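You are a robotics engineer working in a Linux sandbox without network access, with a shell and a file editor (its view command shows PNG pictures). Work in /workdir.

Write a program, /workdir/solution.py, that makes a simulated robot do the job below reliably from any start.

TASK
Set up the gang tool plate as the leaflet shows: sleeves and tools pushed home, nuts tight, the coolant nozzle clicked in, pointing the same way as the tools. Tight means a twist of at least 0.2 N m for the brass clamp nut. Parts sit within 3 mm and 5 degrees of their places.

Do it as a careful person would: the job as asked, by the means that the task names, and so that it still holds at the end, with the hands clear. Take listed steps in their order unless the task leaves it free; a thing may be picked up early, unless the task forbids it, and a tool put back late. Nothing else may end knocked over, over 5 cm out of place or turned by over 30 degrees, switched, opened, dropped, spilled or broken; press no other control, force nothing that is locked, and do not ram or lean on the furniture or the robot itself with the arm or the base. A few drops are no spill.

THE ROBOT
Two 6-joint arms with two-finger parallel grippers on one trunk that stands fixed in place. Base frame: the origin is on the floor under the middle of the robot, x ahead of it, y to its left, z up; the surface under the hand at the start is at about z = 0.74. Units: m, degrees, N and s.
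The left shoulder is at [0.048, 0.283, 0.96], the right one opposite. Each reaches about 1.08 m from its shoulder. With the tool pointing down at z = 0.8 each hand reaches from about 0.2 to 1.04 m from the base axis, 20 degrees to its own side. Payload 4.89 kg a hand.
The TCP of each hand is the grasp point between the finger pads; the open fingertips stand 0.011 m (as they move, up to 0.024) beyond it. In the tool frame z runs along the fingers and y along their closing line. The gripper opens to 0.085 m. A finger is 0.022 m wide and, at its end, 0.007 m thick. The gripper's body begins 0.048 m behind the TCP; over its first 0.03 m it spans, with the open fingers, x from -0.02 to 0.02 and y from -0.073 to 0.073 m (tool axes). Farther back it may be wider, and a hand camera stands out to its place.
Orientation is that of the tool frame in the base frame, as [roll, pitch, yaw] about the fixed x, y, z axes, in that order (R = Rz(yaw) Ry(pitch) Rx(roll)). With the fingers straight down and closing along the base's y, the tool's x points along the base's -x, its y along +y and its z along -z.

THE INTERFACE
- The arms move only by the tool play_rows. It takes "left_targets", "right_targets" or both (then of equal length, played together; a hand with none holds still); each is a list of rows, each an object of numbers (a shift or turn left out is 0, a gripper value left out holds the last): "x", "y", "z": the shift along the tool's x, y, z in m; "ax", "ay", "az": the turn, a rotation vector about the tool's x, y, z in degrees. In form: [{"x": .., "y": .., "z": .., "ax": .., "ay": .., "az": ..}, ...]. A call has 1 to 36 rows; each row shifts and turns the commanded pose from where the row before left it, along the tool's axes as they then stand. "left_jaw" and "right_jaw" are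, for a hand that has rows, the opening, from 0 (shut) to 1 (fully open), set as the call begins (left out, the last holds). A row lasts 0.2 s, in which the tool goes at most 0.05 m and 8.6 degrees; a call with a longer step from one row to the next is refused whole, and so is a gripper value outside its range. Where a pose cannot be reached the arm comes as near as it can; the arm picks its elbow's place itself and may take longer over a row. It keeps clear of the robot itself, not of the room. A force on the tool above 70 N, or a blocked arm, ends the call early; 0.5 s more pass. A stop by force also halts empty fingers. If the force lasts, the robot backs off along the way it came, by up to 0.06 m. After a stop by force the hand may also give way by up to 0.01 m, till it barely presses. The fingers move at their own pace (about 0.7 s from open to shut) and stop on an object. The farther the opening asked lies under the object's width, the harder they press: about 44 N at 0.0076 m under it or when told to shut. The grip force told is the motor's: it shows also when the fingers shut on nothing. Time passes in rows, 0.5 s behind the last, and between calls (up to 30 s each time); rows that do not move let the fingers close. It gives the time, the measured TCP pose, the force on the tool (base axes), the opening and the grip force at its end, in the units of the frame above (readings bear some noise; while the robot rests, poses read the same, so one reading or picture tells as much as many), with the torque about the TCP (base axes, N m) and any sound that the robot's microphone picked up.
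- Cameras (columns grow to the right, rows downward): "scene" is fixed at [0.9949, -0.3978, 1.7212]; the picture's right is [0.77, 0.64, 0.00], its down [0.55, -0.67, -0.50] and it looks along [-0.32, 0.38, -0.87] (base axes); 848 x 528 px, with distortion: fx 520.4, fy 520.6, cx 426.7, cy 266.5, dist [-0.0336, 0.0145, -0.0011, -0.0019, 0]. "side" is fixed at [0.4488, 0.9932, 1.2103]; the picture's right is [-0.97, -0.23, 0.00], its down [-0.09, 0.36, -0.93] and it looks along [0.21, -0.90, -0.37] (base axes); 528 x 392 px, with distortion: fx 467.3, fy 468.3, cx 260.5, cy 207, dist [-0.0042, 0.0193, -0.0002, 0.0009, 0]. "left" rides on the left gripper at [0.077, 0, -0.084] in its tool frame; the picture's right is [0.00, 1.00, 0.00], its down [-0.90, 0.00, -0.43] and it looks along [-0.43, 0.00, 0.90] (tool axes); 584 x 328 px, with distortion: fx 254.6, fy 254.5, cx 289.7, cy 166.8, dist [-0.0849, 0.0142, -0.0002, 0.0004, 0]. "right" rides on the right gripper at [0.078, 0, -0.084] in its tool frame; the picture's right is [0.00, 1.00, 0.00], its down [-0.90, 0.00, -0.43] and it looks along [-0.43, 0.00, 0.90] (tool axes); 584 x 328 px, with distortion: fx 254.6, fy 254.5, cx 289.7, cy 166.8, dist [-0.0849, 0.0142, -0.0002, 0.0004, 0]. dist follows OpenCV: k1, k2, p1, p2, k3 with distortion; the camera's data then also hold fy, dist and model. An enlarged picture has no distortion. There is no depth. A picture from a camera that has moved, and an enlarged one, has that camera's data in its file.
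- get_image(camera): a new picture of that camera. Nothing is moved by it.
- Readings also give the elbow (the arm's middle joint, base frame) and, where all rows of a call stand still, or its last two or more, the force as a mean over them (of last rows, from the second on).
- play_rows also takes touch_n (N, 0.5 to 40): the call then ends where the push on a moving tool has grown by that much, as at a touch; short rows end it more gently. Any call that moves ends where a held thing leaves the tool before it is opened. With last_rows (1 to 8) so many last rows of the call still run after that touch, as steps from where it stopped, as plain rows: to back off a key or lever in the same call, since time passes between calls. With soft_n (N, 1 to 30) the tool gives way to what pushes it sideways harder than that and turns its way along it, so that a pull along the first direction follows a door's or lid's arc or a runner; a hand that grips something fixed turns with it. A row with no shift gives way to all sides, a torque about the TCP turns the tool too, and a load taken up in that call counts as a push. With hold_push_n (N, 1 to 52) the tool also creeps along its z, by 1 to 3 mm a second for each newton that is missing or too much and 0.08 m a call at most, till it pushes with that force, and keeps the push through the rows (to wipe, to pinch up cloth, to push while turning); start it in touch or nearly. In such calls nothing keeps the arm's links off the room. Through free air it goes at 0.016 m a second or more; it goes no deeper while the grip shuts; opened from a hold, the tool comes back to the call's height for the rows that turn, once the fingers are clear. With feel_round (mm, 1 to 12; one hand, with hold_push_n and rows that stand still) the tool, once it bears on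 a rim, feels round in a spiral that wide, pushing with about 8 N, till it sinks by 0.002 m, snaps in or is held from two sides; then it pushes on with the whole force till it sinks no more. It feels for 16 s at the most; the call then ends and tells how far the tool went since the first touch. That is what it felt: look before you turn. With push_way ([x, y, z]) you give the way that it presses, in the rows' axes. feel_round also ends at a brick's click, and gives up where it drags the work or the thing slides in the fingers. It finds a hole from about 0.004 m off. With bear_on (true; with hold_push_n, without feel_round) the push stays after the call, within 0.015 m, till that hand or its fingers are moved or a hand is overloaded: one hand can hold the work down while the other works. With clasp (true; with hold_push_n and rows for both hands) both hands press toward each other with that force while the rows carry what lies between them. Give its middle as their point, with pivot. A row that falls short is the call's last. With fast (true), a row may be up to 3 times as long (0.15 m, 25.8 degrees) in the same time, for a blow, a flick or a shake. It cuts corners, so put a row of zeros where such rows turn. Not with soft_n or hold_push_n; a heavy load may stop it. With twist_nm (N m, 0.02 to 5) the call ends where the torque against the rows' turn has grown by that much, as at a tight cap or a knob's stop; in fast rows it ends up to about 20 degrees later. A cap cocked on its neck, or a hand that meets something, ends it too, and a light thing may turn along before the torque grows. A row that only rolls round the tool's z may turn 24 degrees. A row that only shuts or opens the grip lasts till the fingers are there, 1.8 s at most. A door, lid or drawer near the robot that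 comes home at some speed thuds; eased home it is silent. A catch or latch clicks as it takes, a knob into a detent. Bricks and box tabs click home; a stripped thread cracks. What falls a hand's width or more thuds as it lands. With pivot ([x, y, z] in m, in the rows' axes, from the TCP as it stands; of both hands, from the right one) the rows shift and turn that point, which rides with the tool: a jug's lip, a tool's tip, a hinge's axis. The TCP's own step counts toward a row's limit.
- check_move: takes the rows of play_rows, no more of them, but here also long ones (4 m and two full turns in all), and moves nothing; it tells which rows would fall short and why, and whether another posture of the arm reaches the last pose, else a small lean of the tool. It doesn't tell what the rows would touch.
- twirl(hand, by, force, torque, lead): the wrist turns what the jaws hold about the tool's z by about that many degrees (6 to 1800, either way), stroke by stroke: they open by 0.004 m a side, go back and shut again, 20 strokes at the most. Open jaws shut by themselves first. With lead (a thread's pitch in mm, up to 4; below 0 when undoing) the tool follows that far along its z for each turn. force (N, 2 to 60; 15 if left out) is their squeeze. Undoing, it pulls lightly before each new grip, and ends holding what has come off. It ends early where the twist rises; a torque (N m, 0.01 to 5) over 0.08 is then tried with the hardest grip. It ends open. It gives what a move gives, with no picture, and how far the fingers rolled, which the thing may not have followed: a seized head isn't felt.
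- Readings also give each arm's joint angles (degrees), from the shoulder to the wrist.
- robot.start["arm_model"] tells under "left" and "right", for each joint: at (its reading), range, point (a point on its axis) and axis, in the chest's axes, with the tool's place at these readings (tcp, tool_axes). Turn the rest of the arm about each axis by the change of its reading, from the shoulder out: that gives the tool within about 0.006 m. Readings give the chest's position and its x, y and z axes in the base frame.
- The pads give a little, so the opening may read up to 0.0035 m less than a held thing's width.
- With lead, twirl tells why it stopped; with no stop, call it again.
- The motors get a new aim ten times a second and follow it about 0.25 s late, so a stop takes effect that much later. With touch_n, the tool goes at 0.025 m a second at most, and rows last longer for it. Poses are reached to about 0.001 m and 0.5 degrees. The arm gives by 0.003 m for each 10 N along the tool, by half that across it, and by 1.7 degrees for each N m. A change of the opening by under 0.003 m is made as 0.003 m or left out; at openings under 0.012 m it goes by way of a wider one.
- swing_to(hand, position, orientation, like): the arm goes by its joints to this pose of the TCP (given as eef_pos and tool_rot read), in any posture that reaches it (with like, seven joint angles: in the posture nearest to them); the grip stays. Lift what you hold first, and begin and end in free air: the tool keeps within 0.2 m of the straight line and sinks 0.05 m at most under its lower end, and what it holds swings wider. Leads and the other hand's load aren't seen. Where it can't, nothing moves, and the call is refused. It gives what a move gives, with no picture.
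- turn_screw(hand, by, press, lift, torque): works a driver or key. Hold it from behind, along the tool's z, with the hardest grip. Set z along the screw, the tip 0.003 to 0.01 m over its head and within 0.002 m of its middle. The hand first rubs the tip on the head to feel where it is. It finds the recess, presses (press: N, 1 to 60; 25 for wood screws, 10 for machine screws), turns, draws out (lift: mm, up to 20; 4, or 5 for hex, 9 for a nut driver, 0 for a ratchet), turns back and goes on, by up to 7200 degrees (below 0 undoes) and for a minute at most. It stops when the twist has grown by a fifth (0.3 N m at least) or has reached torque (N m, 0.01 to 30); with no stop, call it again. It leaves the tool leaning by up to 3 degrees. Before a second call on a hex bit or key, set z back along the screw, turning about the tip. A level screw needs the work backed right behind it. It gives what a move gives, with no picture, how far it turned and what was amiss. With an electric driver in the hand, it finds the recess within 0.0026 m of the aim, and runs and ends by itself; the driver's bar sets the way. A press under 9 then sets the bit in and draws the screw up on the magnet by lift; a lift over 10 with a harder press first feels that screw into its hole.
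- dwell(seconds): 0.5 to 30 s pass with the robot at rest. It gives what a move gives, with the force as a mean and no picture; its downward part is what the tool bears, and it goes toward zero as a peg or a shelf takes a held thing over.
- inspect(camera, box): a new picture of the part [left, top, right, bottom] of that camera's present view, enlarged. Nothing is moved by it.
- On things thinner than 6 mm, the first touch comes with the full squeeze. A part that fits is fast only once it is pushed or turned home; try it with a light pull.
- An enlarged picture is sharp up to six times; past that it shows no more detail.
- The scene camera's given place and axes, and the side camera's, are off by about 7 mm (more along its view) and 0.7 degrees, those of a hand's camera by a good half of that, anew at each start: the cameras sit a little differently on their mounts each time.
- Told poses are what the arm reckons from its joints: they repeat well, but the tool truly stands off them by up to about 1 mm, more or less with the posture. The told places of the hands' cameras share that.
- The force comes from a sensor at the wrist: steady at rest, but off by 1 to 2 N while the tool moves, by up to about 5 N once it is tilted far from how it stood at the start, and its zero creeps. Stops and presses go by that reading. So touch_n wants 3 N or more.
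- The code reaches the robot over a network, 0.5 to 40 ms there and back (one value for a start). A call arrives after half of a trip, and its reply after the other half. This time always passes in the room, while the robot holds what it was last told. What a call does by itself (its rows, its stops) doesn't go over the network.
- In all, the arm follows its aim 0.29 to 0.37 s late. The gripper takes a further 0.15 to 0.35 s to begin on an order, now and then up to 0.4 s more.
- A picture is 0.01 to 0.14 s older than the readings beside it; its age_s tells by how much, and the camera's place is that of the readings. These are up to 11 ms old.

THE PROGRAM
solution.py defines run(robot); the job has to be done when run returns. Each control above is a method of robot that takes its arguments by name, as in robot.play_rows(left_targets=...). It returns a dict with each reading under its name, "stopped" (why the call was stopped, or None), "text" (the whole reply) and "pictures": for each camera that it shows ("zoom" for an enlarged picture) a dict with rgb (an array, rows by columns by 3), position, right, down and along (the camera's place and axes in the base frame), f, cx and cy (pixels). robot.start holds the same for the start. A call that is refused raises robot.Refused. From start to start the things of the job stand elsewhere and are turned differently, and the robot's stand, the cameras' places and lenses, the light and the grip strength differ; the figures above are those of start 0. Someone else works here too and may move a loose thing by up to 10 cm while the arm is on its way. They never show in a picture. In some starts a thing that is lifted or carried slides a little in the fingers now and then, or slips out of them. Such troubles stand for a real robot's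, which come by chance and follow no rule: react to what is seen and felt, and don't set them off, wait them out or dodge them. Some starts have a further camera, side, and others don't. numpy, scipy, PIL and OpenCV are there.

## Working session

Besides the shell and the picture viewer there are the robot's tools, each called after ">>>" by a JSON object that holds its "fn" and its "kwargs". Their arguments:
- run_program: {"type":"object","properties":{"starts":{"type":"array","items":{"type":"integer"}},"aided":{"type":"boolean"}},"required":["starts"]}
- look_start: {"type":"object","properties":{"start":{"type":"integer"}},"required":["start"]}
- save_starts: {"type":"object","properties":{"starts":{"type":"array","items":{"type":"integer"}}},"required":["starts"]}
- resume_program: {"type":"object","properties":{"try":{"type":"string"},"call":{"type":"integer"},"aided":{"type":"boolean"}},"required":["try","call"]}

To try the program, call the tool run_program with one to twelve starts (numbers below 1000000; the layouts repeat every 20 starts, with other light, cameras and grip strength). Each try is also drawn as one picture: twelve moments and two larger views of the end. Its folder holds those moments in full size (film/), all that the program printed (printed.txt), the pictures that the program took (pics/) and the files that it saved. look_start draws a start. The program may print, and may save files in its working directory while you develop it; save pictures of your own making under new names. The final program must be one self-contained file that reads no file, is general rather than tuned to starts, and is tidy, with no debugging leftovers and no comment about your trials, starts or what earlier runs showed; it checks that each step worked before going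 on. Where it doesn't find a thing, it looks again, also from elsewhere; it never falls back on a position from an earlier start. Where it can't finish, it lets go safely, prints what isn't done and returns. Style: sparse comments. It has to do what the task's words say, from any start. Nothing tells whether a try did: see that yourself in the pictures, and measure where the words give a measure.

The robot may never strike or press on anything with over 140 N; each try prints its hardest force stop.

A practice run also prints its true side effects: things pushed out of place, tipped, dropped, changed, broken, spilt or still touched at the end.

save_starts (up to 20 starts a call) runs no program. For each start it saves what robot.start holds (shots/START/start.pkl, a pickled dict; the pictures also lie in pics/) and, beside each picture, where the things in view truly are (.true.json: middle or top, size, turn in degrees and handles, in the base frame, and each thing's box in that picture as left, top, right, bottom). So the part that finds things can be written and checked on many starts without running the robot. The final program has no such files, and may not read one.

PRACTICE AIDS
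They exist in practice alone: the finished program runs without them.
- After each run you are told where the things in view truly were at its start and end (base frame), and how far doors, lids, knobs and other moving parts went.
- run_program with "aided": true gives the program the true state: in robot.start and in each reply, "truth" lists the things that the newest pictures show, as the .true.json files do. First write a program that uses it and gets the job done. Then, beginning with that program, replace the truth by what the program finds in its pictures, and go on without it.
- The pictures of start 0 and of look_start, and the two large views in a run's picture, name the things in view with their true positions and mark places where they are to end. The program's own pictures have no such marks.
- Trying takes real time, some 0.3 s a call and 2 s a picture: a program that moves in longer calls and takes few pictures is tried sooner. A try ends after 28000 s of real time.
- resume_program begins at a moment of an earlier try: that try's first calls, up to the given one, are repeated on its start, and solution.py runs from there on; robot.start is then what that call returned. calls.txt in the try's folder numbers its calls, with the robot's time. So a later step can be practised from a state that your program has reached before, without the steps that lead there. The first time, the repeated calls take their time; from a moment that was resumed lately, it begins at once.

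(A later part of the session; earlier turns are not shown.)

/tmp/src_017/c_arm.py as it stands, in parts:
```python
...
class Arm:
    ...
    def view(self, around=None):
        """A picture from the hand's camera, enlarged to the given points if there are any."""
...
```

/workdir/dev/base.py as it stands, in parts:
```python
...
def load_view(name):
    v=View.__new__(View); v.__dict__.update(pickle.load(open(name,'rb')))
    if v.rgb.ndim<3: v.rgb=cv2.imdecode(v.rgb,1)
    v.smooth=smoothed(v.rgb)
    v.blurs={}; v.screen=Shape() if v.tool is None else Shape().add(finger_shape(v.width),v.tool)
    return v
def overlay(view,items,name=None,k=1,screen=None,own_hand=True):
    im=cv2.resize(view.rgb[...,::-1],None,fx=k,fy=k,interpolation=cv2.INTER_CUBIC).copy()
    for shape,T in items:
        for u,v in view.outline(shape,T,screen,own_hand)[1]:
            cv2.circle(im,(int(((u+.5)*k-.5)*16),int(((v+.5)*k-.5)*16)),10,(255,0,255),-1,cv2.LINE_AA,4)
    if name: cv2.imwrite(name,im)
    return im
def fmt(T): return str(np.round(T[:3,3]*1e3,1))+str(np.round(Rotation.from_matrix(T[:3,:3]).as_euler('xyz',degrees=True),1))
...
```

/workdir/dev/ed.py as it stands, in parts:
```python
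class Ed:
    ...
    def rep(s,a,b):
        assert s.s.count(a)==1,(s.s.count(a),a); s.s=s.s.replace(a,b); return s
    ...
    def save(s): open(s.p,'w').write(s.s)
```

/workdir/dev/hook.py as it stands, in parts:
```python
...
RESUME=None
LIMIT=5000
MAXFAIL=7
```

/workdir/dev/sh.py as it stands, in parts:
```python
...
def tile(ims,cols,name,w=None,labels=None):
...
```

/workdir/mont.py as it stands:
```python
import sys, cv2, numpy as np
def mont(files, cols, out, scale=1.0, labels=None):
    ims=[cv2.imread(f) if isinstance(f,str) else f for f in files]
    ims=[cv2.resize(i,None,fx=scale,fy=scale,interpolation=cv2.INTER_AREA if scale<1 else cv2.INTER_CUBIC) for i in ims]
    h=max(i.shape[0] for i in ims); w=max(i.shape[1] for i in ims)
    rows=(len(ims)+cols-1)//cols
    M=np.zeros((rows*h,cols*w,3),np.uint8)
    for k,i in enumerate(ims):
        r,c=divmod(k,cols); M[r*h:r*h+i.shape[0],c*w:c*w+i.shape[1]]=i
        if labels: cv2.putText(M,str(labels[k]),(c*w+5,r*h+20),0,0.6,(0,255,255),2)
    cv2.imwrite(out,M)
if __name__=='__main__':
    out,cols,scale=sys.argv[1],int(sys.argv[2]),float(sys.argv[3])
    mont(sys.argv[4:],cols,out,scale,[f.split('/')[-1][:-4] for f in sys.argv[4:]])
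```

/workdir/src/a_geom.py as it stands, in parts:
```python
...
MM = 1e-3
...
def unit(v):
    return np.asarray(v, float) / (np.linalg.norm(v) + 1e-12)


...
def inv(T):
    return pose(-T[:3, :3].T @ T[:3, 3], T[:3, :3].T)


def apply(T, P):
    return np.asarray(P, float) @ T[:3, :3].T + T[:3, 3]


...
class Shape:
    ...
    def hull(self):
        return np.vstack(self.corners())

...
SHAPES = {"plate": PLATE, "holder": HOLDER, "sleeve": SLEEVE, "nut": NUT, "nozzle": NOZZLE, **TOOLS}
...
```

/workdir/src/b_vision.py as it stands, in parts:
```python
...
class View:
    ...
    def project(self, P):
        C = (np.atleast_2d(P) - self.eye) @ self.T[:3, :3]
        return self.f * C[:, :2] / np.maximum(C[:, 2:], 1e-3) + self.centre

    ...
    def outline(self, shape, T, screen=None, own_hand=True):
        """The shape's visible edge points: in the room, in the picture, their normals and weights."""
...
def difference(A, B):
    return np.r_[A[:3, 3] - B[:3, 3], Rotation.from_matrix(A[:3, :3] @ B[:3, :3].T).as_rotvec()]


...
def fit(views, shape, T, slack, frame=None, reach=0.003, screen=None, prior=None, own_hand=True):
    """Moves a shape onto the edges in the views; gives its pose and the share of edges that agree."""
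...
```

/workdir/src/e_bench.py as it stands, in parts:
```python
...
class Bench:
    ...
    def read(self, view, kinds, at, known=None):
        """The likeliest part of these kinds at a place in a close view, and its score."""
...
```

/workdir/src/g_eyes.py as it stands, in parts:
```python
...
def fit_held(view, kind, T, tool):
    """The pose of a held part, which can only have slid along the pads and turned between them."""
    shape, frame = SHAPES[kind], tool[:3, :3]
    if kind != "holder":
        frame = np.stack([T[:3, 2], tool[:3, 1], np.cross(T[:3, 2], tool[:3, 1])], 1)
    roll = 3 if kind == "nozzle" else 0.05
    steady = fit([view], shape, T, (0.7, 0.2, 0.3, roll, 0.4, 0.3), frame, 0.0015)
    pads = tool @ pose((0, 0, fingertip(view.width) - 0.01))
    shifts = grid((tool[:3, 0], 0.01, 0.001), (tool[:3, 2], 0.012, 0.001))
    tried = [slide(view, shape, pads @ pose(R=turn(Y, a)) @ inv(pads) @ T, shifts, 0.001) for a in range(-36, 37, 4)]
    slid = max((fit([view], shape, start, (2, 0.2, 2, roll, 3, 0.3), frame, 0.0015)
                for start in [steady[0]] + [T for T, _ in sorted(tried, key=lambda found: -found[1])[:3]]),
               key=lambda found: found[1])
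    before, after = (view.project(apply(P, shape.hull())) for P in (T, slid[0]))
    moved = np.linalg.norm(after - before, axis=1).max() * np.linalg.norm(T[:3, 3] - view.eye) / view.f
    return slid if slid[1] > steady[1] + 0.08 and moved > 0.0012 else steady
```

```bash
cd /workdir && cat src/b_vision.py; cat dev/u6.py dev/sh.py dev/base.py
```

```text
# ---------------------------------------------------------------- pictures and edge fitting

def widened(mask, cells):
    disc = cv2.getStructuringElement(cv2.MORPH_ELLIPSE, (2 * cells + 1, 2 * cells + 1))
    return cv2.dilate(mask.astype(np.uint8), disc) > 0


def table_colour(rgb):
    """The colour in which a picture shows the green table top."""
    ratio = rgb / rgb[..., 1:2]
    green = ((abs(ratio[..., 0] - 0.81) < 0.13) & (abs(ratio[..., 2] - 0.9) < 0.1)
             & (rgb[..., 1] > np.clip(0.65 * np.percentile(rgb[..., 1], 75), 22, 70)))
    return np.median(rgb[green], axis=0) if green.mean() > 0.03 else np.array([108.0, 128.0, 114.0])


def smoothed(rgb):
    """The picture with less grain, and brightened if it is dim."""
    smooth = cv2.GaussianBlur(rgb.astype(np.float32), (0, 0), 0.8)
    gain = float(np.clip(90 / table_colour(smooth[::3, ::3] + 1)[1], 1, 3.5))
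    return smooth if gain == 1 else gain * cv2.GaussianBlur(rgb.astype(np.float32), (0, 0), 0.8 * gain ** 0.4)


def colours(rgb):
    """Masks of the colours that matter, with the light's cast taken out by way of the table top."""
    table = table_colour(rgb)
    hue, saturation, value = cv2.split(cv2.cvtColor((rgb * (np.array([0.84, 1.0, 0.89]) / table)).astype(np.float32),
                                                    cv2.COLOR_RGB2HSV))

    def tint(low, high, least, most=1.1, dimmest=0.3):
        return ((hue - low) % 360 < (high - low) % 360) & (saturation > least) & (saturation < most) & (value > dimmest)

    masks = {"table": tint(105, 180, 0.075, 0.32, 0.5), "gold": tint(35, 66, 0.58), "bronze": tint(12, 35, 0.62),
             "wood": tint(24, 48, 0.25, 0.6), "red": tint(335, 10, 0.55, dimmest=0.25),
             "blue": tint(200, 250, 0.5, dimmest=0.25), "green": tint(105, 175, 0.38, dimmest=0.35)}
    glare = tint(42, 78, 0.12, dimmest=1.65)
    masks["gold"] |= glare
    masks["wood"] &= ~glare
    masks["dark"] = (value < 0.78) & (saturation < 0.42) & ~tint(105, 180, 0.075, 0.32, 0.36) & ~masks["wood"]
    masks["pale"] = (value >= 0.62) & (saturation < 0.25) & ~masks["table"]
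    return masks


class View:
    """A picture without distortion, with its camera's pose and the hand that is in front of it."""

    def __init__(self, picture, correction=None, tool=None, width=OPEN):
        rgb = np.ascontiguousarray(picture["rgb"])
        self.f, self.centre = float(picture["f"]), np.array([picture["cx"], picture["cy"]], float)
        if "dist" in picture:
            K = np.array([[self.f, 0, self.centre[0]], [0, self.f, self.centre[1]], [0, 0, 1]])
            lens = K.copy()
            lens[1, 1] = picture.get("fy", self.f)
            maps = cv2.initUndistortRectifyMap(lens, np.array(picture["dist"], float), None, K,
                                               rgb.shape[1::-1], cv2.CV_32FC1)
            rgb = cv2.remap(rgb, *maps, cv2.INTER_CUBIC, borderMode=cv2.BORDER_REPLICATE)
        self.rgb, self.size = rgb, np.array(rgb.shape[1::-1])
        self.smooth, self.blurs = smoothed(rgb), {}
        u, _, vt = np.linalg.svd(np.stack([picture[k] for k in ("right", "down", "along")], 1))
        self.told = pose(picture["position"], u @ vt)
        self.T = self.told if correction is None else self.told @ correction
        self.tool, self.width = tool, width
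        self.screen = Shape() if tool is None else Shape().add(finger_shape(width), tool)

    @property
    def eye(self):
        return self.T[:3, 3]

    def own_hand(self):
        return self.covered(finger_shape(self.width).box((0, 0, -66), (40, 146, 36)), self.tool, 5)

    def carries(self, shape, T):
        """Counts a held part as a piece of the hand."""
        self.screen.add(shape, T, edges=False)
        self.own_hand |= self.covered(shape, T, 6)

    def masks(self):
        return colours(self.smooth + 1)

    def bare(self):
        return (self.masks["table"] | self.masks["wood"]).astype(np.float32)

    def blurred(self, sigma):
        sigma = round(2 * sigma) / 2
        if sigma not in self.blurs:
            self.blurs[sigma] = cv2.GaussianBlur(self.smooth, (0, 0), sigma)
        return self.blurs[sigma]

    def project(self, P):
        C = (np.atleast_2d(P) - self.eye) @ self.T[:3, :3]
        return self.f * C[:, :2] / np.maximum(C[:, 2:], 1e-3) + self.centre

    def on_level(self, uv, z):
        uv = np.atleast_2d(uv)
        d = np.c_[(uv - self.centre) / self.f, np.ones(len(uv))] @ self.T[:3, :3].T
        return self.eye + d * ((z - self.eye[2]) / np.minimum(d[:, 2:], -1e-3))

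    def inside(self, uv, margin=3):
        return ((uv >= margin) & (uv <= self.size - 1 - margin)).all(-1)

    def sample(self, uv, image=None):
        uv = np.asarray(uv, np.float32)
        grid = uv.reshape(len(uv), -1, 2)
        values = cv2.remap(self.smooth if image is None else image, grid, None, cv2.INTER_LINEAR,
                           borderMode=cv2.BORDER_REPLICATE)
        return values.reshape(uv.shape[:-1] + values.shape[2:])

    def covered(self, shape, T, grow=0):
        """The pixels that a shape covers."""
        mask = np.zeros(self.rgb.shape[:2], np.uint8)
        for corners in shape.corners():
            P = apply(T, corners)
            P = P[(P - self.eye) @ self.T[:3, 2] > 0.01]
            if len(P) > 2:
                cv2.fillConvexPoly(mask, cv2.convexHull(np.round(self.project(P)).astype(np.int32)), 1)
        return widened(mask, grow)

    def outline(self, shape, T, screen=None, own_hand=True):
        """The shape's visible edge points: in the room, in the picture, their normals and weights."""
        P, tangent, outer = shape.visible(apply(inv(T), self.eye))
        P, tangent = apply(T, P), tangent @ T[:3, :3].T
        uv = self.project(P)
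        keep = self.inside(uv)
        if own_hand:
            keep &= ~self.screen.hides(self.eye, P, 0.0004)
        if screen is not None:
            keep &= ~screen.hides(self.eye, P, -0.0003)
        P, uv = P[keep], uv[keep]
        t = self.project(P + 1e-4 * tangent[keep]) - uv
        length = np.linalg.norm(t, axis=1) + 1e-9
        face_on = np.minimum(1, length * np.linalg.norm(P - self.eye, axis=1) / (1e-4 * self.f))
        return P, uv, np.c_[-t[:, 1], t[:, 0]] / length[:, None], np.where(outer[keep], 1.0, 0.5) * face_on

    def steps(self, uv, normal, offsets):
        """How sharply the colour changes across each edge point, at these offsets from it."""
        along = np.c_[normal[:, 1], -normal[:, 0]]
        at = uv[:, None] + offsets[None, :, None] * normal[:, None]
        change = sum(self.sample(at + k * along[:, None] + 0.7 * normal[:, None])
                     - self.sample(at + k * along[:, None] - 0.7 * normal[:, None]) for k in (-1.5, 0, 1.5))
        return np.linalg.norm(change, axis=-1) / 3

    def match(self, uv, normal, reach):
        """The offset from each point to the likeliest edge, and how clear that edge is (0 to 1)."""
        offsets = np.arange(-np.ceil(reach) - 0.5, np.ceil(reach) + 0.6, 0.5)
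        g = self.steps(uv, normal, offsets)
        peak = (g[:, 1:-1] >= g[:, 2:]) & (g[:, 1:-1] > g[:, :-2])
        merit = peak * np.minimum(g[:, 1:-1], 40) * np.exp(-(offsets[1:-1] / reach) ** 2)
        i, k = np.arange(len(g)), merit.argmax(1) + 1
        a, b, c = g[i, k - 1], g[i, k], g[i, k + 1]
        offset = offsets[k] + np.clip(0.25 * (a - c) / np.minimum(a - 2 * b + c, -1e-6), -0.3, 0.3)
        return offset, np.clip((b - 3) / 8, 0, 1) * peak.any(1)

    def slopes(self, P, normal):
        """How the picture of each point moves along its normal as the point moves in the room."""
        C = (P - self.eye) @ self.T[:3, :3]
        g = np.c_[normal, -(normal * C[:, :2]).sum(1) / C[:, 2]] * (self.f / C[:, 2:])
        return g @ self.T[:3, :3].T


def edge_terms(view, shape, T, reach, screen=None, own_hand=True):
    """Points, slopes, offsets and weights of the shape's edges in one view; reach is in metres."""
    P, uv, normal, weight = view.outline(shape, T, screen, own_hand)
    if len(P) < 3:
        return np.zeros((0, 3)), np.zeros((0, 3)), np.zeros(0), np.zeros(0), 0.0, 0.0
    scale = view.f / np.linalg.norm(P - view.eye, axis=1).mean()
    pixels = max(2.0, reach * scale)
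    offset, clear = view.match(uv, normal, pixels)
    agree = (weight * clear * (abs(offset) < max(1.0, 0.0003 * scale))).sum()
    return (P, view.slopes(P, normal), offset, weight * clear / (1 + (offset / (0.3 * pixels)) ** 2) ** 2,
            agree, weight.sum())


def nudged(T, step):
    return pose(T[:3, 3] + step[:3], Rotation.from_rotvec(step[3:]).as_matrix() @ T[:3, :3])


def difference(A, B):
    return np.r_[A[:3, 3] - B[:3, 3], Rotation.from_matrix(A[:3, :3] @ B[:3, :3].T).as_rotvec()]


def stiffness(slack, frame=None):
    """The weight of a prior, from its slack: mm along and degrees about the frame's axes."""
    R = np.kron(np.eye(2), np.eye(3) if frame is None else frame)
    return R @ np.diag(np.r_[np.array(slack[:3]) * MM, np.radians(slack[3:])] ** -2.0) @ R.T


def fit(views, shape, T, slack, frame=None, reach=0.003, screen=None, prior=None, own_hand=True):
    """Moves a shape onto the edges in the views; gives its pose and the share of edges that agree."""
    prior, K = T if prior is None else prior, stiffness(slack, frame)
    agree = total = 0.0
    for r in np.r_[np.geomspace(reach, 0.0005, 6), 0.0005, 0.0005]:
        H, b, agree, total = K.copy(), K @ difference(prior, T), 0.0, 0.0
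        for view in views:
            P, g, offset, weight, a, n = edge_terms(view, shape, T, r, screen, own_hand)
            J = np.c_[g, np.cross(P - T[:3, 3], g)]
            H += J.T @ (J * weight[:, None])
            b += J.T @ (offset * weight)
            agree, total = agree + a, total + n
        T = nudged(T, np.linalg.solve(H, b))
    return T, agree / max(total, 15)


def grid(*spans):
    """All shifts made of steps along the given (direction, radius, step)."""
    shifts = np.zeros((1, 3))
    for direction, radius, step in spans:
        ticks = np.arange(-round(radius / step), round(radius / step) + 1) * step
        shifts = (shifts[:, None] + ticks[None, :, None] * direction).reshape(-1, 3)
    return shifts


def slide(view, shape, T, shifts, step, screen=None, own_hand=True):
    """The shift of a shape that lays it best on the picture's edges, and how well it does."""
    P, uv, normal, weight = view.outline(shape, T, screen, own_hand)
    if len(P) < 8:
        return T, 0.0
    keep = slice(None, None, len(P) // 120 + 1)
    P, normal, weight = P[keep], normal[keep], weight[keep]
    span = max(1.0, 0.7 * step * view.f / np.linalg.norm(P.mean(0) - view.eye))
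    blur = view.blurred(0.7 * span)
    at = view.project((P[None] + shifts[:, None]).reshape(-1, 3)).reshape(len(shifts), -1, 2)
    g = np.linalg.norm(view.sample(at + span * normal, blur) - view.sample(at - span * normal, blur), axis=-1)
    merit = np.sqrt(np.minimum(g, 60)) @ weight / weight.sum()
    return shifted(T, shifts[merit.argmax()]), merit.max()


def calibrate(views):
    """The camera's true place on the hand, from views of the finger pads; None if they aren't made out."""
    marks = []
    for view in views:
        view.T, shape, R = view.told, pad_shape(view.width), view.told[:3, :3]
        shifts = grid((R[:, 0], 0.011, 0.001), (R[:, 1], 0.011, 0.001), (R[:, 2], 0.014, 0.002))
        T = slide(view, shape, view.tool, shifts, 0.001, own_hand=False)[0]
        T, score = fit([view], shape, T, (3, 3, 3, 0.5, 0.5, 0.5), reach=0.001, own_hand=False)
        if score > 0.75:
            P, uv, normal, weight = view.outline(shape, T, None, False)
            offset, clear = view.match(uv, normal, 2.0)
            marks.append((view, apply(view.tool @ inv(T), P), uv + offset[:, None] * normal, normal,
                          weight * clear / (1 + offset ** 2) ** 2))
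    if len(marks) < 2:
        return None
    K, correction = stiffness((4, 4, 4, 0.4, 0.4, 0.4)), np.eye(4)
    for spread in (60, 20, 5, 2, 1, 1):
        H, b = K.copy(), K @ difference(np.eye(4), correction)
        for view, P, uv, normal, weight in marks:
            view.T, R = view.told @ correction, view.told[:3, :3]
            g, offset = view.slopes(P, normal), ((uv - view.project(P)) * normal).sum(1)
            weight = weight / (1 + (offset / spread) ** 2)
            J = np.c_[-g @ R, -np.cross(P - view.eye, g) @ R]
            H += J.T @ (J * weight[:, None])
            b += J.T @ (offset * weight)
        correction = nudged(correction, np.linalg.solve(H, b))
    return correction
exec(open('/workdir/dev/sh.py').read())
ims=[];lab=[]
for spec in sys.argv[2].split(','):
    st,n=map(int,spec.split(':')); v=lv(f'{sys.argv[1]}_start{st}',n); a=v.extra['args']; sc=v.extra['scene']
    b=Bench(); b.plate=sc['plate']; b.mounted=sc['mounted']; items=[]; screen=None
    if 'T' in v.extra:
        if isinstance(a[0],tuple): items=[(SHAPES[a[0][0]],v.extra['T'])]; screen=Shape().add(b.assembly(a[0]),b.plate,edges=False)
        elif isinstance(a[0],str): items=[(SHAPES[a[0]],v.extra['T'])]
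        else: items=[(b.assembly(),v.extra['T'])]
    ims.append(overlay(v,items,screen=screen)); lab.append(spec)
tile(ims,int(sys.argv[3]) if len(sys.argv)>3 else 3,'v/a.png',labels=lab,w=int(sys.argv[4]) if len(sys.argv)>4 else 1400)
exec(open('/workdir/dev/base.py').read())
def lv(run,n): return load_view(glob.glob(f'/workdir/runs/{run}/{n:03d}_*.pkl')[0])
def crop(v,at,r=30,k=5,items=()):
    im=overlay(v,items,k=k); uv=v.project(at)[0]; x,y=int(uv[0]*k),int(uv[1]*k); R=r*k
    im=cv2.copyMakeBorder(im,R,R,R,R,0); return im[max(0,y):max(0,y)+2*R,max(0,x):max(0,x)+2*R]
def tile(ims,cols,name,w=None,labels=None):
    H=max(i.shape[0] for i in ims); W=max(i.shape[1] for i in ims); out=[]
    for j,i in enumerate(ims):
        i=cv2.copyMakeBorder(i,0,H-i.shape[0],0,W-i.shape[1],0).copy()
        if labels: cv2.putText(i,str(labels[j]),(4,16),0,0.55,(0,255,255),2)
        out.append(i)
    while len(out)%cols: out.append(np.zeros_like(out[0]))
    im=np.vstack([np.hstack(out[i:i+cols]) for i in range(0,len(out),cols)])
    if w: im=cv2.resize(im,(w,int(im.shape[0]*w/im.shape[1])),interpolation=cv2.INTER_AREA)
    cv2.imwrite(name,im)
def hsv(v):
    rgb=v.smooth+1; ratio = rgb / rgb[..., 1:2]
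    green = (ratio[..., 0] < 0.94) & (ratio[..., 0] > 0.68) & (abs(ratio[..., 2] - 0.9) < 0.1) & (rgb[..., 1] > 70)
    table = np.median(rgb[green], axis=0) if green.mean() > 0.03 else np.array([108.0, 128.0, 114.0])
    return cv2.cvtColor((rgb * (np.array([0.84, 1.0, 0.89]) / table)).astype(np.float32),cv2.COLOR_RGB2HSV)
import glob, pickle, os, sys
for _f in sorted(glob.glob('/workdir/src/[a-y]_*.py')): exec(compile(open(_f).read(),_f,'exec'))
sys.path.insert(0,'/workdir')
from mont import mont
def load_view(name):
    v=View.__new__(View); v.__dict__.update(pickle.load(open(name,'rb')))
    if v.rgb.ndim<3: v.rgb=cv2.imdecode(v.rgb,1)
    v.smooth=smoothed(v.rgb)
    v.blurs={}; v.screen=Shape() if v.tool is None else Shape().add(finger_shape(v.width),v.tool)
    return v
def overlay(view,items,name=None,k=1,screen=None,own_hand=True):
    im=cv2.resize(view.rgb[...,::-1],None,fx=k,fy=k,interpolation=cv2.INTER_CUBIC).copy()
    for shape,T in items:
        for u,v in view.outline(shape,T,screen,own_hand)[1]:
            cv2.circle(im,(int(((u+.5)*k-.5)*16),int(((v+.5)*k-.5)*16)),10,(255,0,255),-1,cv2.LINE_AA,4)
    if name: cv2.imwrite(name,im)
    return im
def fmt(T): return str(np.round(T[:3,3]*1e3,1))+str(np.round(Rotation.from_matrix(T[:3,:3]).as_euler('xyz',degrees=True),1))
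np.set_printoptions(suppress=True,linewidth=200)
LOG=lambda *a,**k:None
```

```bash
cd /workdir && cat src/d_colour.py; grep -n " held " v/mock14/log.txt | cut -c1-120 | sed -n 1,30p
```

```text
# ---------------------------------------------------------------- finding parts

# Each kind's coloured patch (mm): colour, middle, least and most half-width, how far the middle may be misjudged.
PATCHES = {
    "nozzle": ("blue", (7, 0, 64), 3, 13, 16), "blue": ("blue", (0, 0, -7), 3, 15, 4),
    "red": ("red", (0, 0, -7), 3, 15, 4), "green": ("green", (0, 0, -7), 2.5, 15, 4),
    "sleeve": ("bronze", (0, 0, 6), 5, 20, 10), "nut": ("gold", (0, 0, 11), 4, 19, 6),
    "yellow": ("gold", (0, 0, -7), 4, 19, 4), "holder": ("dark", (0, 0, 20), 14, 48, 14),
}
PAINTED = {"nozzle": Shape(), "holder": HOLDER, "nut": NUT, "sleeve": SLEEVE,
           **{colour: Shape().rod((0, 0, -13.7), (0, 0, -0.3), 19.6) for colour in TOOLS}}
PAINTED["nozzle"].solids = [NOZZLE.solids[i] for i in (2, 4, 5, 6)]
SKINS = {kind: shape.points(0.003) for kind, shape in PAINTED.items()}
CORES = {kind: np.vstack([apply(F, grid((X, h[0] / 2, h[0] / 2), (Y, h[1] / 2, h[1] / 2), (Z, 0.7 * h[2], 0.003)))
                          for F, h, _ in shape.solids]) for kind, shape in SHAPES.items()}


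class Part:
    def __init__(self, kind, T, floor=TABLE, cradled=False):
        self.kind, self.shape, self.T, self.floor, self.cradled = kind, SHAPES[kind], T, floor, cradled

    @property
    def middle(self):
        return apply(self.T, self.shape.hull().mean(0))

    @property
    def spins(self):
        """Whether it looks the same however it is turned on its support."""
        return self.kind != "holder" and abs(self.T[2, 2]) > 0.9

    @property
    def slack(self):
        """How far it may be from its reckoned pose, given that it rests on something."""
        tilt = 0.3 if self.cradled or self.kind in ("holder", "nut") else 2.5
        return 10, 10, 0.4 if tilt < 1 else 0.8, tilt, tilt, 0.01 if self.spins else 8


def painted_share(view, kind, T, screen=None, least=0.6):
    """How much of a part's coloured patch shows that colour; None if too little of it is in view."""
    P = apply(T, SKINS[kind][~SHAPES[kind].hides(apply(inv(T), view.eye), SKINS[kind], -0.0004)])
    uv = view.project(P)
    shown = view.inside(uv, 0) & (view.sample(uv, view.own_hand.astype(np.float32)) < 0.5)
    if screen is not None:
        shown &= ~screen.hides(view.eye, P, -0.0002)
    if shown.mean() < least:
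        return None
    mask = widened(view.masks[PATCHES[kind][0]], int(np.ceil(0.0007 * view.f / np.linalg.norm(P[0] - view.eye))))
    return view.sample(uv[shown], mask.astype(np.float32)).mean()


def blotches(view, mask, least, most, ground, blind):
    """Middles of the patches of a mask that have a part's size, lie on the ground and are in full view."""
    mask = cv2.morphologyEx(mask.astype(np.uint8), cv2.MORPH_CLOSE, np.ones((3, 3), np.uint8))
    count, labels, stats, centres = cv2.connectedComponentsWithStats(mask)
    depth = cv2.distanceTransform(mask, cv2.DIST_L2, 3)
    for k in range(1, count):
        at = view.on_level(centres[k], TABLE + 0.015)[0]
        if stats[k, 4] < 12 or not (0.28 < at[0] < 1.15 and abs(at[1]) < 0.82):
            continue
        patch, scale = labels == k, view.f * MM / ((at - view.eye) @ view.T[:3, 2])
        if not least <= depth[patch].max() / scale <= most or (patch & blind).any():
            continue
        if ground[widened(patch, int(min(12 * scale, 25))) & ~widened(patch, 3)].mean() > 0.35:
            weight = cv2.GaussianBlur(patch.astype(np.float32), (0, 0), 14 * scale)
            yield view.on_level(cv2.minMaxLoc(weight)[3], TABLE + 0.015)[0]


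def filled_share(view, kind, T):
    """How much of a part's picture shows neither table nor wood."""
    uv = view.project(apply(T, CORES[kind]))
    return (1 - view.sample(uv, view.bare))[view.inside(uv, 0)].sum() / len(uv)


def rated(view, part, screen):
    """A part fitted to the view from where it is thought to be, and a score for its edges and colours."""
    T, score = fit([view], part.shape, part.T, part.slack, screen=screen)
    score *= min(1.0, (painted_share(view, part.kind, T, screen, 0.4) or 0.0) / 0.5)
    return Part(part.kind, T, part.floor, part.cradled), score * min(1.0, filled_share(view, part.kind, T) / 0.85)


def polished(view, part, screen):
    """The best of the fits that start near the part's pose."""
    found = [rated(view, part, screen)]
    if found[0][1] < 0.8:
        centre, shifts = pose(part.middle), grid((X, 0.004, 0.001), (Y, 0.004, 0.001))
        for yaw in [0] if part.spins else (0, -3, 3, -6, 6):
            T = slide(view, part.shape, centre @ pose(R=turn(Z, yaw)) @ inv(centre) @ part.T, shifts, 0.001, screen)[0]
            found.append(rated(view, Part(part.kind, T, part.floor, part.cradled), screen))
    return max(found, key=lambda fitted: fitted[1])


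def recognise(view, kind, at, floors, screen=None):
    """The best reading of the patch near this place as a part of this kind, and its score."""
    colour, patch, _, size, play = PATCHES[kind]
    shape, best = SHAPES[kind], (None, 0.0)
    uv, scale = view.project(at)[0], view.f * MM / np.linalg.norm(at - view.eye)
    near = cv2.circle(np.zeros(view.rgb.shape[:2], np.uint8), np.round(uv).astype(int).tolist(), int(14 * scale), 1, -1)
    uv = cv2.minMaxLoc(cv2.GaussianBlur(view.masks[colour].astype(np.float32), (0, 0), 0.4 * size * scale), near)[3]
    shifts = grid((X, play * MM, 0.002), (Y, play * MM, 0.002))
    ways = [(rest, floor, False) for rest in RESTS[kind] for floor in floors]
    if TABLE + BOARD in floors and kind in BORED:
        ways.insert(0, (CRADLE, TABLE, True))
    for rest, floor, cradled in ways:
        middle = apply(rest, np.array(patch) * MM)
        x, y, _ = view.on_level(uv, floor + middle[2])[0]
        tried = []
        for yaw in [0] if Part(kind, rest).spins else range(0, 360, 6):
            T, merit = slide(view, shape, flat(x, y, yaw, floor) @ shifted(rest, -middle * (1, 1, 0)), shifts, 0.002, screen)
            tried.append((T, merit * filled_share(view, kind, T)))
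        tops = [tried[k] for k in range(len(tried)) if tried[k][1] >= max(tried[k - 1][1], tried[(k + 1) % len(tried)][1])]
        fits = [rated(view, Part(kind, T, floor, cradled), screen) for T, _ in sorted(tops, key=lambda top: -top[1])[:6]]
        part, score = max(fits, key=lambda fitted: fitted[1])
        if 0.25 < score < 0.8:
            part, score = polished(view, part, screen)
        score *= 1.0 if rest is ways[0][0] else 0.82
        if score > best[1]:
            best = part, score
        if best[1] > 0.8 or cradled and best[1] > 0.56:
            break
    return best
37:034 c113 t49 held holder 0.886 [ 0.4  0.  -0. ][-0.   0.2  0. ]
48:040 c135 t68 held holder 0.909 [ 0.1 -0.   0.1][ 0.  0. -0.]
59:046 c156 t89 held holder 0.897 [ 0.4  0.  -0. ][-0.   0.1 -0. ]
70:052 c178 t113 held holder 0.875 [ 0.3  0.  -0. ][-0.   0.2  0. ]
81:058 c201 t134 held sleeve 0.715 [ 0.1 -0.  -0.1][-0.  -0.5  0. ]
83:059 c209 t142 held sleeve 0.771 [ 0.1  0.  -0.1][-0.  0. -0.]
95:065 c232 t163 held sleeve 0.749 [ 0.1  0.  -0.2][ 0.  -0.6 -0. ]
97:066 c240 t171 held sleeve 0.778 [-0.1  0.1 -0.1][-0.   0.  -0.1]
109:072 c262 t193 held sleeve 0.751 [ 0.2 -0.  -0.1][0.  0.3 0. ]
111:073 c270 t201 held sleeve 0.796 [-0.2  0.  -0.1][-0.  0. -0.]
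123:079 c292 t222 held sleeve 0.742 [ 0.2  0.  -0.1][0.  0.3 0. ]
125:080 c300 t230 held sleeve 0.758 [-0.2  0.  -0.1][-0.   0.1 -0. ]
137:086 c323 t252 held red 0.877 [-3.2 -0.   3.2][-0.  -1.2 -0. ]
139:087 c331 t261 held red 0.739 [ 1.4 -0.   2.5][-0.   5.5  0.1]
```

```bash
cd /workdir && cat > /tmp/a.py <<'E'
exec(open('/workdir/dev/sh.py').read())
ims=[]
for n in (86,87):
    v=load_view(glob.glob(f'/workdir/v/mock14/{n:03d}_*.pkl')[0]); k,T0=v.extra['scene']['held'][0]
    ims+= [overlay(v,[(SHAPES[k],T0)]),overlay(v,[(SHAPES[k],v.extra['T'])])]
    tool=v.tool; T=T0
    frame = np.stack([T[:3, 2], tool[:3, 1], np.cross(T[:3, 2], tool[:3, 1])], 1)
    st=fit([v], SHAPES[k], T, (0.7, 0.2, 0.3, .05, 0.4, 0.3), frame, 0.0015); print(st[1],difference(st[0],T)*1e3, fmt(inv(tool)@T))
tile(ims,2,'v/a.png')
E
python /tmp/a.py
```

```text
0.7652845498150171 [ 0.11905942 -0.02150956 -0.09779439 -0.8723816  -1.51073976  0.40518127] [-12.9   0.   22.9][-179.7  -90.   179.7]
0.5120660539636023 [-0.09846698  0.01213081 -0.01007119 -0.2810715  -0.13540243  0.80614885] [-12.9   0.   17.1][-179.8  -90.   179.8]
```

View /workdir/v/a.png

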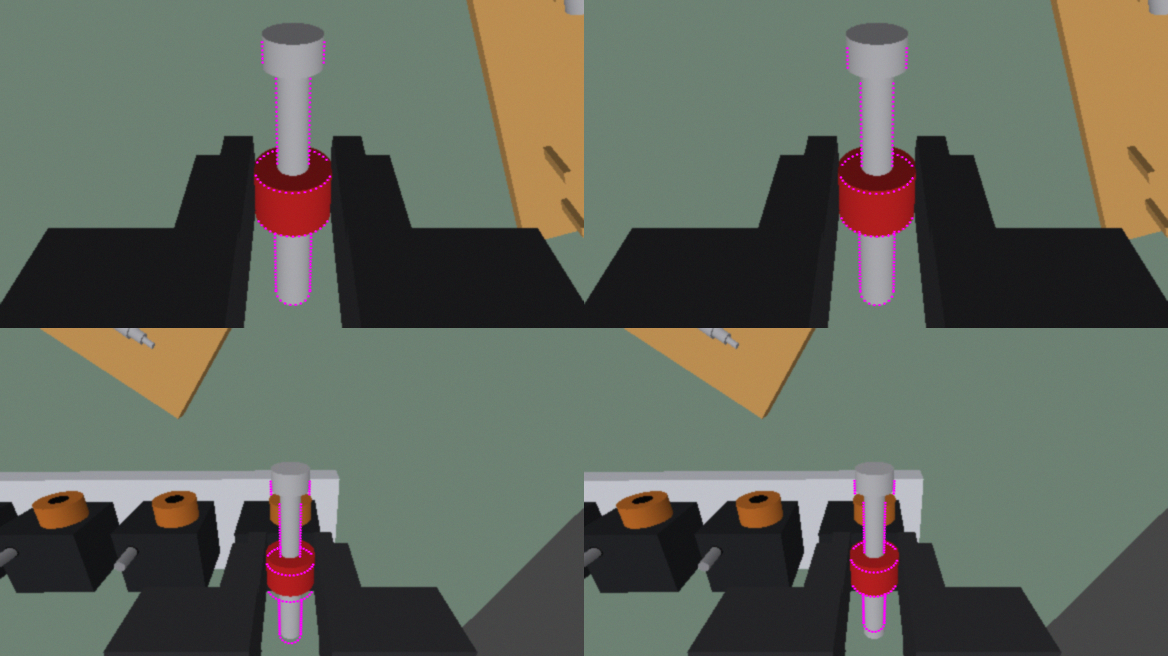

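```bash
cd /workdir && cat dev/ed.py && cat > /tmp/e.py <<'E'
exec(open('/workdir/dev/ed.py').read())
e=Ed('g_eyes.py')
e.rep('''    before, after = (view.project(apply(P, shape.hull())) for P in (T, slid[0]))
    moved = np.linalg.norm(after - before, axis=1).max() * np.linalg.norm(T[:3, 3] - view.eye) / view.f
    return slid if slid[1] > steady[1] + 0.08 and moved > 0.0012 else steady
''','''    P, uv, normal, _ = view.outline(shape, T)
    pixels = abs(((view.project(apply(slid[0] @ inv(T), P)) - uv) * normal).sum(1)).max(initial=0)
    return slid if slid[1] > steady[1] + 0.08 and pixels * np.linalg.norm(T[:3, 3] - view.eye) / view.f > MM else steady
''')
e.rep('''               key=lambda found: found[1])
    P, uv''','''               key=lambda found: found[1] - 15 * abs(difference(found[0], T)[:3] @ unit(T[:3, 3] - view.eye)))
    P, uv''')
e.save()
E
python /tmp/e.py; sed -i 's/LIMIT=5000/LIMIT=9000/' dev/hook.py; export OMP_NUM_THREADS=1; (timeout 560 python dev/mock.py 14 0 0 0 > /tmp/m14 2>&1 & timeout 560 python dev/mock.py 12 0 0 0 > /tmp/m12 2>&1; wait); cat /tmp/m14 /tmp/m12
```

```text
class Ed:
    def __init__(s,p): s.p='/workdir/src/'+p; s.s=open(s.p).read()
    def rep(s,a,b):
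        assert s.s.count(a)==1,(s.s.count(a),a); s.s=s.s.replace(a,b); return s
    def span(s,a,b,new):
        assert s.s.count(a)==1,(s.s.count(a),a); i=s.s.index(a); j=s.s.index(b,i+1) if b else len(s.s); s.s=s.s[:i]+new+s.s[j:]; return s
    def save(s): open(s.p,'w').write(s.s)
dev limit
Not done: holder 4, sleeve 3, sleeve 4, blue 3, green 4, nut 1, nut 2, nut 3, nut 4, nozzle 1
calls 949 t 726.2000000000281 real 277 fail {'hol0': 0.3, 'stage': 1.0, 'hol3': 104.9, 'sle3': 0.3}
layout 14 on 11 {'rim sleeve': 10, 'rim blue': 1, 'hit c416': 1, 'hit c550': 1, 'rim green': 1, 'hit c552': 1, 'hit c571': 4, 'hit c572': 5, 'hit c580': 1, 'hit c581': 1, 'hit c582': 1, 'hit c745': 15, 'released high holder': 1, 'hit c746': 1, 'hit c747': 2}
The gang tool plate is set up.
calls 618 t 1101.600000000009 real 152 fail {'hol0': 0.3, 'stage': 0.5, 'nut3': 0.3}
layout 12 on 17 {}
```

```bash
cd /workdir && grep -n -E "trouble|moved|held|survey" v/mock14/log.txt | cut -c1-150 | sed -n 14,60p
```

```text
130:080 c315 t239 held sleeve 0.89 [ 0.2 -0.  -1.1][-0.  -0.6 -0. ]
142:086 c338 t261 held red 0.815 [-0.1  0.   0.1][-0.  -0.   0.1]
144:087 c346 t269 held red 0.74 [-0.  0. -0.][-0.  -0.1 -0.2]
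156:093 c369 t291 held yellow 0.702 [-0.   0.1  0. ][ 0.   0.  -0.1]
158:094 c377 t298 held yellow 0.701 [-0.2  0.1 -0. ][ 0.  -0.1  0. ]
170:100 c400 t319 held blue 0.888 [-3.6  0.   3.6][ 0.  -1.4 -0. ]
172:101 c408 t329 held blue 0.695 [1.8 0.  1.8][-0.  -1.8 -0.1]
185:107 c434 t353 held green 0.735 [ 0. -0.  0.][-0.  -0.2  0.1]
187:108 c442 t361 held green 0.68 [ 0.1  0.1 -0. ][ 0.  -0.  -0.1]
214:132,133,134,135,136,137,138,139,140,141,142,143 c491 t393 survey {'sleeve': 1} [ 560.7 -124.6  740. ][ 0.   0.  26.2] [ 872.4 -136.1  740.1][-0. -
215:144,145,146,147,148,149,150,151,152,153,154,155,156,157 c521 t420 survey {'sleeve': 1} [ 560.6 -124.4  740. ][ 0.   0.  26.1] [ 872.5 -136.1  740.
218:    c524 t424 moved ('holder', 3) the green lies differently
222:    c532 t426 moved ('holder', 3) the green has moved
226:    c540 t428 moved ('holder', 3) the green has moved
232:165 c553 t433 held green 0.428 [ 6.1  0.  -5.5][-0.  36.1  0. ]
233:    c554 t434 trouble ('holder', 3) something is in the way of laying the green down
242:171 c576 t455 held holder 0.326 [ 8.8  0.  12.6][ 0.  -5.4 -0. ]
243:    c576 t455 trouble ('holder', 3) the holder sits oddly in the fingers
244:172 c578 t456 held holder 0.293 [-21.3  -0.1  -9.6][ -0.  -35.8  -0. ]
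247:175,176,177,178,179,180,181,182,183,184,185,186 c610 t480 survey {} [ 560.7 -124.7  740. ][ 0.   0.  26.2] [ 872.3 -135.9  740.1][ 0. -0. -0.]
256:    c623 t491 trouble ('holder', 3) the holder isn't home
270:199 c651 t508 held holder 0.897 [-0.  -0.   0.2][ 0.  0. -0.]
271:    c656 t511 moved ('sleeve', 3) a part has been laid somewhere else
277:202 c669 t520 held sleeve 0.882 [ 0.2  0.  -0. ][-0.   0.2 -0.1]
294:208 c707 t551 held green 0.652 [-0.1 -0.   0. ][0. 0. 0.]
320:228 c740 t574 held holder 0.907 [-0.1 -0.   0.1][-0.  -0.4  0. ]
336:242,243,244,245,246,247,248,249,250,251,252,253 c783 t604 survey {'holder': 1, 'blue': 1, 'green': 1} [ 560.3 -125.1  740. ][ 0.   0.  26.3] [ 872
342:259,260,261,262,263,264,265,266,267,268,269,270,271,272 c817 t631 survey {'holder': 1, 'blue': 1, 'green': 1} [ 560.6 -125.   740. ][ 0.   0.  26.
343:    c817 t631 trouble ('holder', 3) the holder or the plate is not to be seen
352:281,282,283,284,285,286,287,288,289,290,291,292 c849 t651 survey {'holder': 1, 'blue': 1, 'green': 1} [ 560.3 -125.1  740. ][ 0.   0.  26.3] [ 872
358:298,299,300,301,302,303,304,305,306,307,308,309,310,311 c883 t679 survey {'holder': 1, 'blue': 1, 'green': 1} [ 560.6 -125.   740. ][ 0.   0.  26.
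359:    c883 t679 trouble ('holder', 3) the holder or the plate is not to be seen
366:318,319,320,321,322,323,324,325,326,327,328,329 c913 t696 survey {'holder': 1, 'blue': 1, 'green': 1} [ 560.3 -125.1  740. ][ 0.   0.  26.3] [ 872
374:337,338,339,340,341,342,343,344,345,346,347,348,349,350 c948 t723 survey {'holder': 1, 'blue': 1, 'green': 1} [ 560.6 -125.   740. ][ 0.   0.  26.
```

```bash
cd /workdir && sed -n 188,213p v/mock14/log.txt | cut -c1-130; cat > /tmp/a.py <<'E'
exec(open('/workdir/dev/sh.py').read())
ims=[]
for n in (100,):
    v=load_view(glob.glob(f'/workdir/v/mock14/{n:03d}_*.pkl')[0]); k,T0=v.extra['scene']['held'][0]
    ims+= [overlay(v,[(SHAPES[k],T0)]),overlay(v,[(SHAPES[k],v.extra['T'])])]
    P, uv, normal, w = v.outline(SHAPES[k], T0)
    d=((v.project(apply(v.extra['T'] @ inv(T0), P)) - uv) * normal).sum(1)*np.linalg.norm(T0[:3,3]-v.eye)/v.f*1e3
    print(np.sort(abs(d))[::-8].round(2))
for n in (128,129,130,131):
    v=load_view(glob.glob(f'/workdir/v/mock14/{n:03d}_*.pkl')[0]); a=v.extra['args']
    if isinstance(a[0],tuple): ims.append(overlay(v,[(SHAPES[a[0][0]],v.extra['T'])]))
tile(ims[:4],2,'v/a.png')
E
python /tmp/a.py
```

```text
109 c442 t361 plate 0.741 [-0. -0.  0.][0.  0.  0.1]
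    c446 t370 poke ('green', 3) [-0.449 -0.375 -0.   ] 10.5 False [0. 0. 0.]
    c447 t372 push ('green', 3) 7 [-0.4 -0.4  0.3][ 0.  -0.1 -0. ] [0. 0. 0.] False
    c448 t372 push ('green', 3) 10 [-0.4 -0.4  0.3][ 0.  -0.1 -0. ] [0. 0. 0.] False
110 c452 t373 plate 0.686 [ 0.1 -0.   0. ][0.  0.  0.1]
111 c452 t373 measure ('green', 3) 0.609 1 [-0.  -0.1  0.4][ 0. -0. -0.]
112 c454 t375 plate 0.712 [-0.7 -0.3  0. ][ 0.   0.  -0.2]
113 c454 t375 measure ('holder', 0) 0.695 0.995 [ 0.2 -0.   1. ][-0.   0.2  0.2]
114 c454 t375 measure ('sleeve', 0) 0.791 1 [0.  0.  0.3][-0.1  0.  -0. ]
115 c454 t375 measure ('red', 0) 0.674 1 [-0.  -0.1  0.3][0.  0.1 0. ]
116 c456 t375 plate 0.718 [0.6 0.4 0. ][0.  0.  0.2]
117 c456 t375 measure ('holder', 1) 0.689 0.993 [-0.2  0.   1.6][-0.  -0.2 -0.2]
118 c456 t375 measure ('sleeve', 1) 0.832 1 [-0.   0.1  0.3][-0. -0.  0.]
119 c456 t375 measure ('yellow', 1) 0.693 1 [-0.   0.   0.2][0.2 0.1 0. ]
120 c458 t375 plate 0.695 [0.3 0.3 0. ][ 0.   0.  -0.1]
121 c458 t375 measure ('holder', 2) 0.542 0.97 [-0.1 -0.1  1.8][ 0.  -0.1  0.4]
122 c458 t375 measure ('sleeve', 2) 0.761 0.974 [-0.   0.5  0.3][0.1 0.  0. ]
123 c458 t375 measure ('blue', 2) 0.664 1 [-0.  -0.  -0.1][0.3 0.1 0. ]
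124 c460 t376 plate 0.667 [-0.1  0.1  0. ][ 0.   0.  -0.1]
125 c460 t376 measure ('holder', 3) 0.504 0.992 [-0.1 -0.   0.5][-0.1 -0.1 -0. ]
126 c462 t376 plate 0.585 [ 0.1 -0.   0. ][0. 0. 0.]
127 c462 t376 measure ('holder', 3) 0.366 0.784 [-0.1 -0.   0.3][-0.1 -0.1  0. ]
128 c474 t384 identify ['green'] [ 0.648 -0.146  0.755] green[ 643.7 -138.5  750.1][-177.1   86.9  -61.7]0.74 0.643
129 c475 t384 identify ['holder'] [ 0.633 -0.09   0.755] holder[632.9 -88.9 756.4][ 0.1 -0.3 26.2]0.756 0.778
130 c480 t388 gone green [ 643.7 -138.5  750.1][-177.1   86.9  -61.7]
131 c481 t388 identify ['green'] [ 0.655 -0.112  0.755] green[ 645.2 -110.4  766.2][-152.9   89.8  -36.1]0.756 0.658
[1.02 0.87 0.25 0.23 0.22 0.22 0.21 0.2  0.19 0.19 0.18 0.17 0.17 0.16 0.15 0.13 0.12 0.1  0.09 0.06 0.03 0.01]
```

View /workdir/v/a.png

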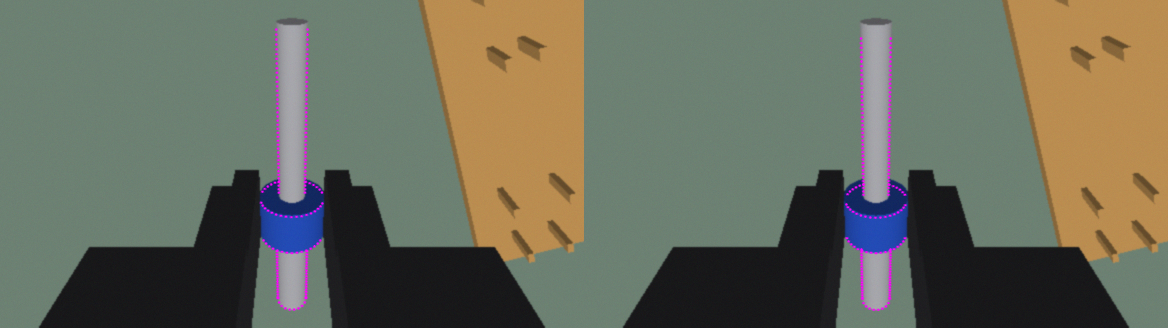

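```bash
cd /workdir && cat > dev/meas.py <<'E'
import re,sys,glob,collections,numpy as np
D=collections.defaultdict(list)
for f in sorted(glob.glob(f'/workdir/runs/{sys.argv[1]}*/log.txt')):
    for l in open(f):
        m=re.search(r"measure \('(\w+)', (\d)\) (\S+) (\S+) \[(.*?)\]",l)
        if m: D[m[1] if m[1] in('holder','sleeve','nut','nozzle') else 'tool'].append((float(m[3]),-1 if m[4]=='None' else float(m[4]),float(m[5].split()[2])))
for k,v in D.items():
    v=np.array(v); print(k,len(v))
    for i,n in enumerate(('score','shown','z')): print('  ',n,np.percentile(v[:,i],[0,2,10,25,50,75,90,98,100]).round(2))
E
python dev/meas.py 017
```

```text
holder 45
   score [0.11 0.4  0.64 0.74 0.8  0.84 0.88 0.91 0.94]
   shown [0.01 0.72 0.97 0.98 0.99 1.   1.   1.   1.  ]
   z [-1.7  -1.61 -1.26 -1.   -0.6  -0.3   0.12  0.7   0.7 ]
sleeve 42
   score [0.21 0.26 0.29 0.74 0.83 0.88 0.9  0.96 0.99]
   shown [0.15 0.28 0.35 0.55 0.64 0.68 0.74 0.86 0.88]
   z [-8.4  -6.68 -4.57 -0.6  -0.2   0.1   0.29  0.5   0.5 ]
tool 25
   score [0.35 0.4  0.49 0.59 0.73 0.76 0.82 0.87 0.87]
   shown [0.11 0.47 0.9  0.97 0.99 1.   1.   1.   1.  ]
   z [-0.4  -0.35 -0.26 -0.2   0.    0.2   0.3   0.45  0.5 ]
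nut 60
   score [0.51 0.59 0.65 0.72 0.76 0.8  0.86 0.91 0.92]
   shown [0.74 0.75 0.79 0.84 0.88 0.92 0.94 0.95 0.96]
   z [-1.2  -0.5  -0.21  0.18  0.5   2.52  4.3   4.86  5.  ]
```

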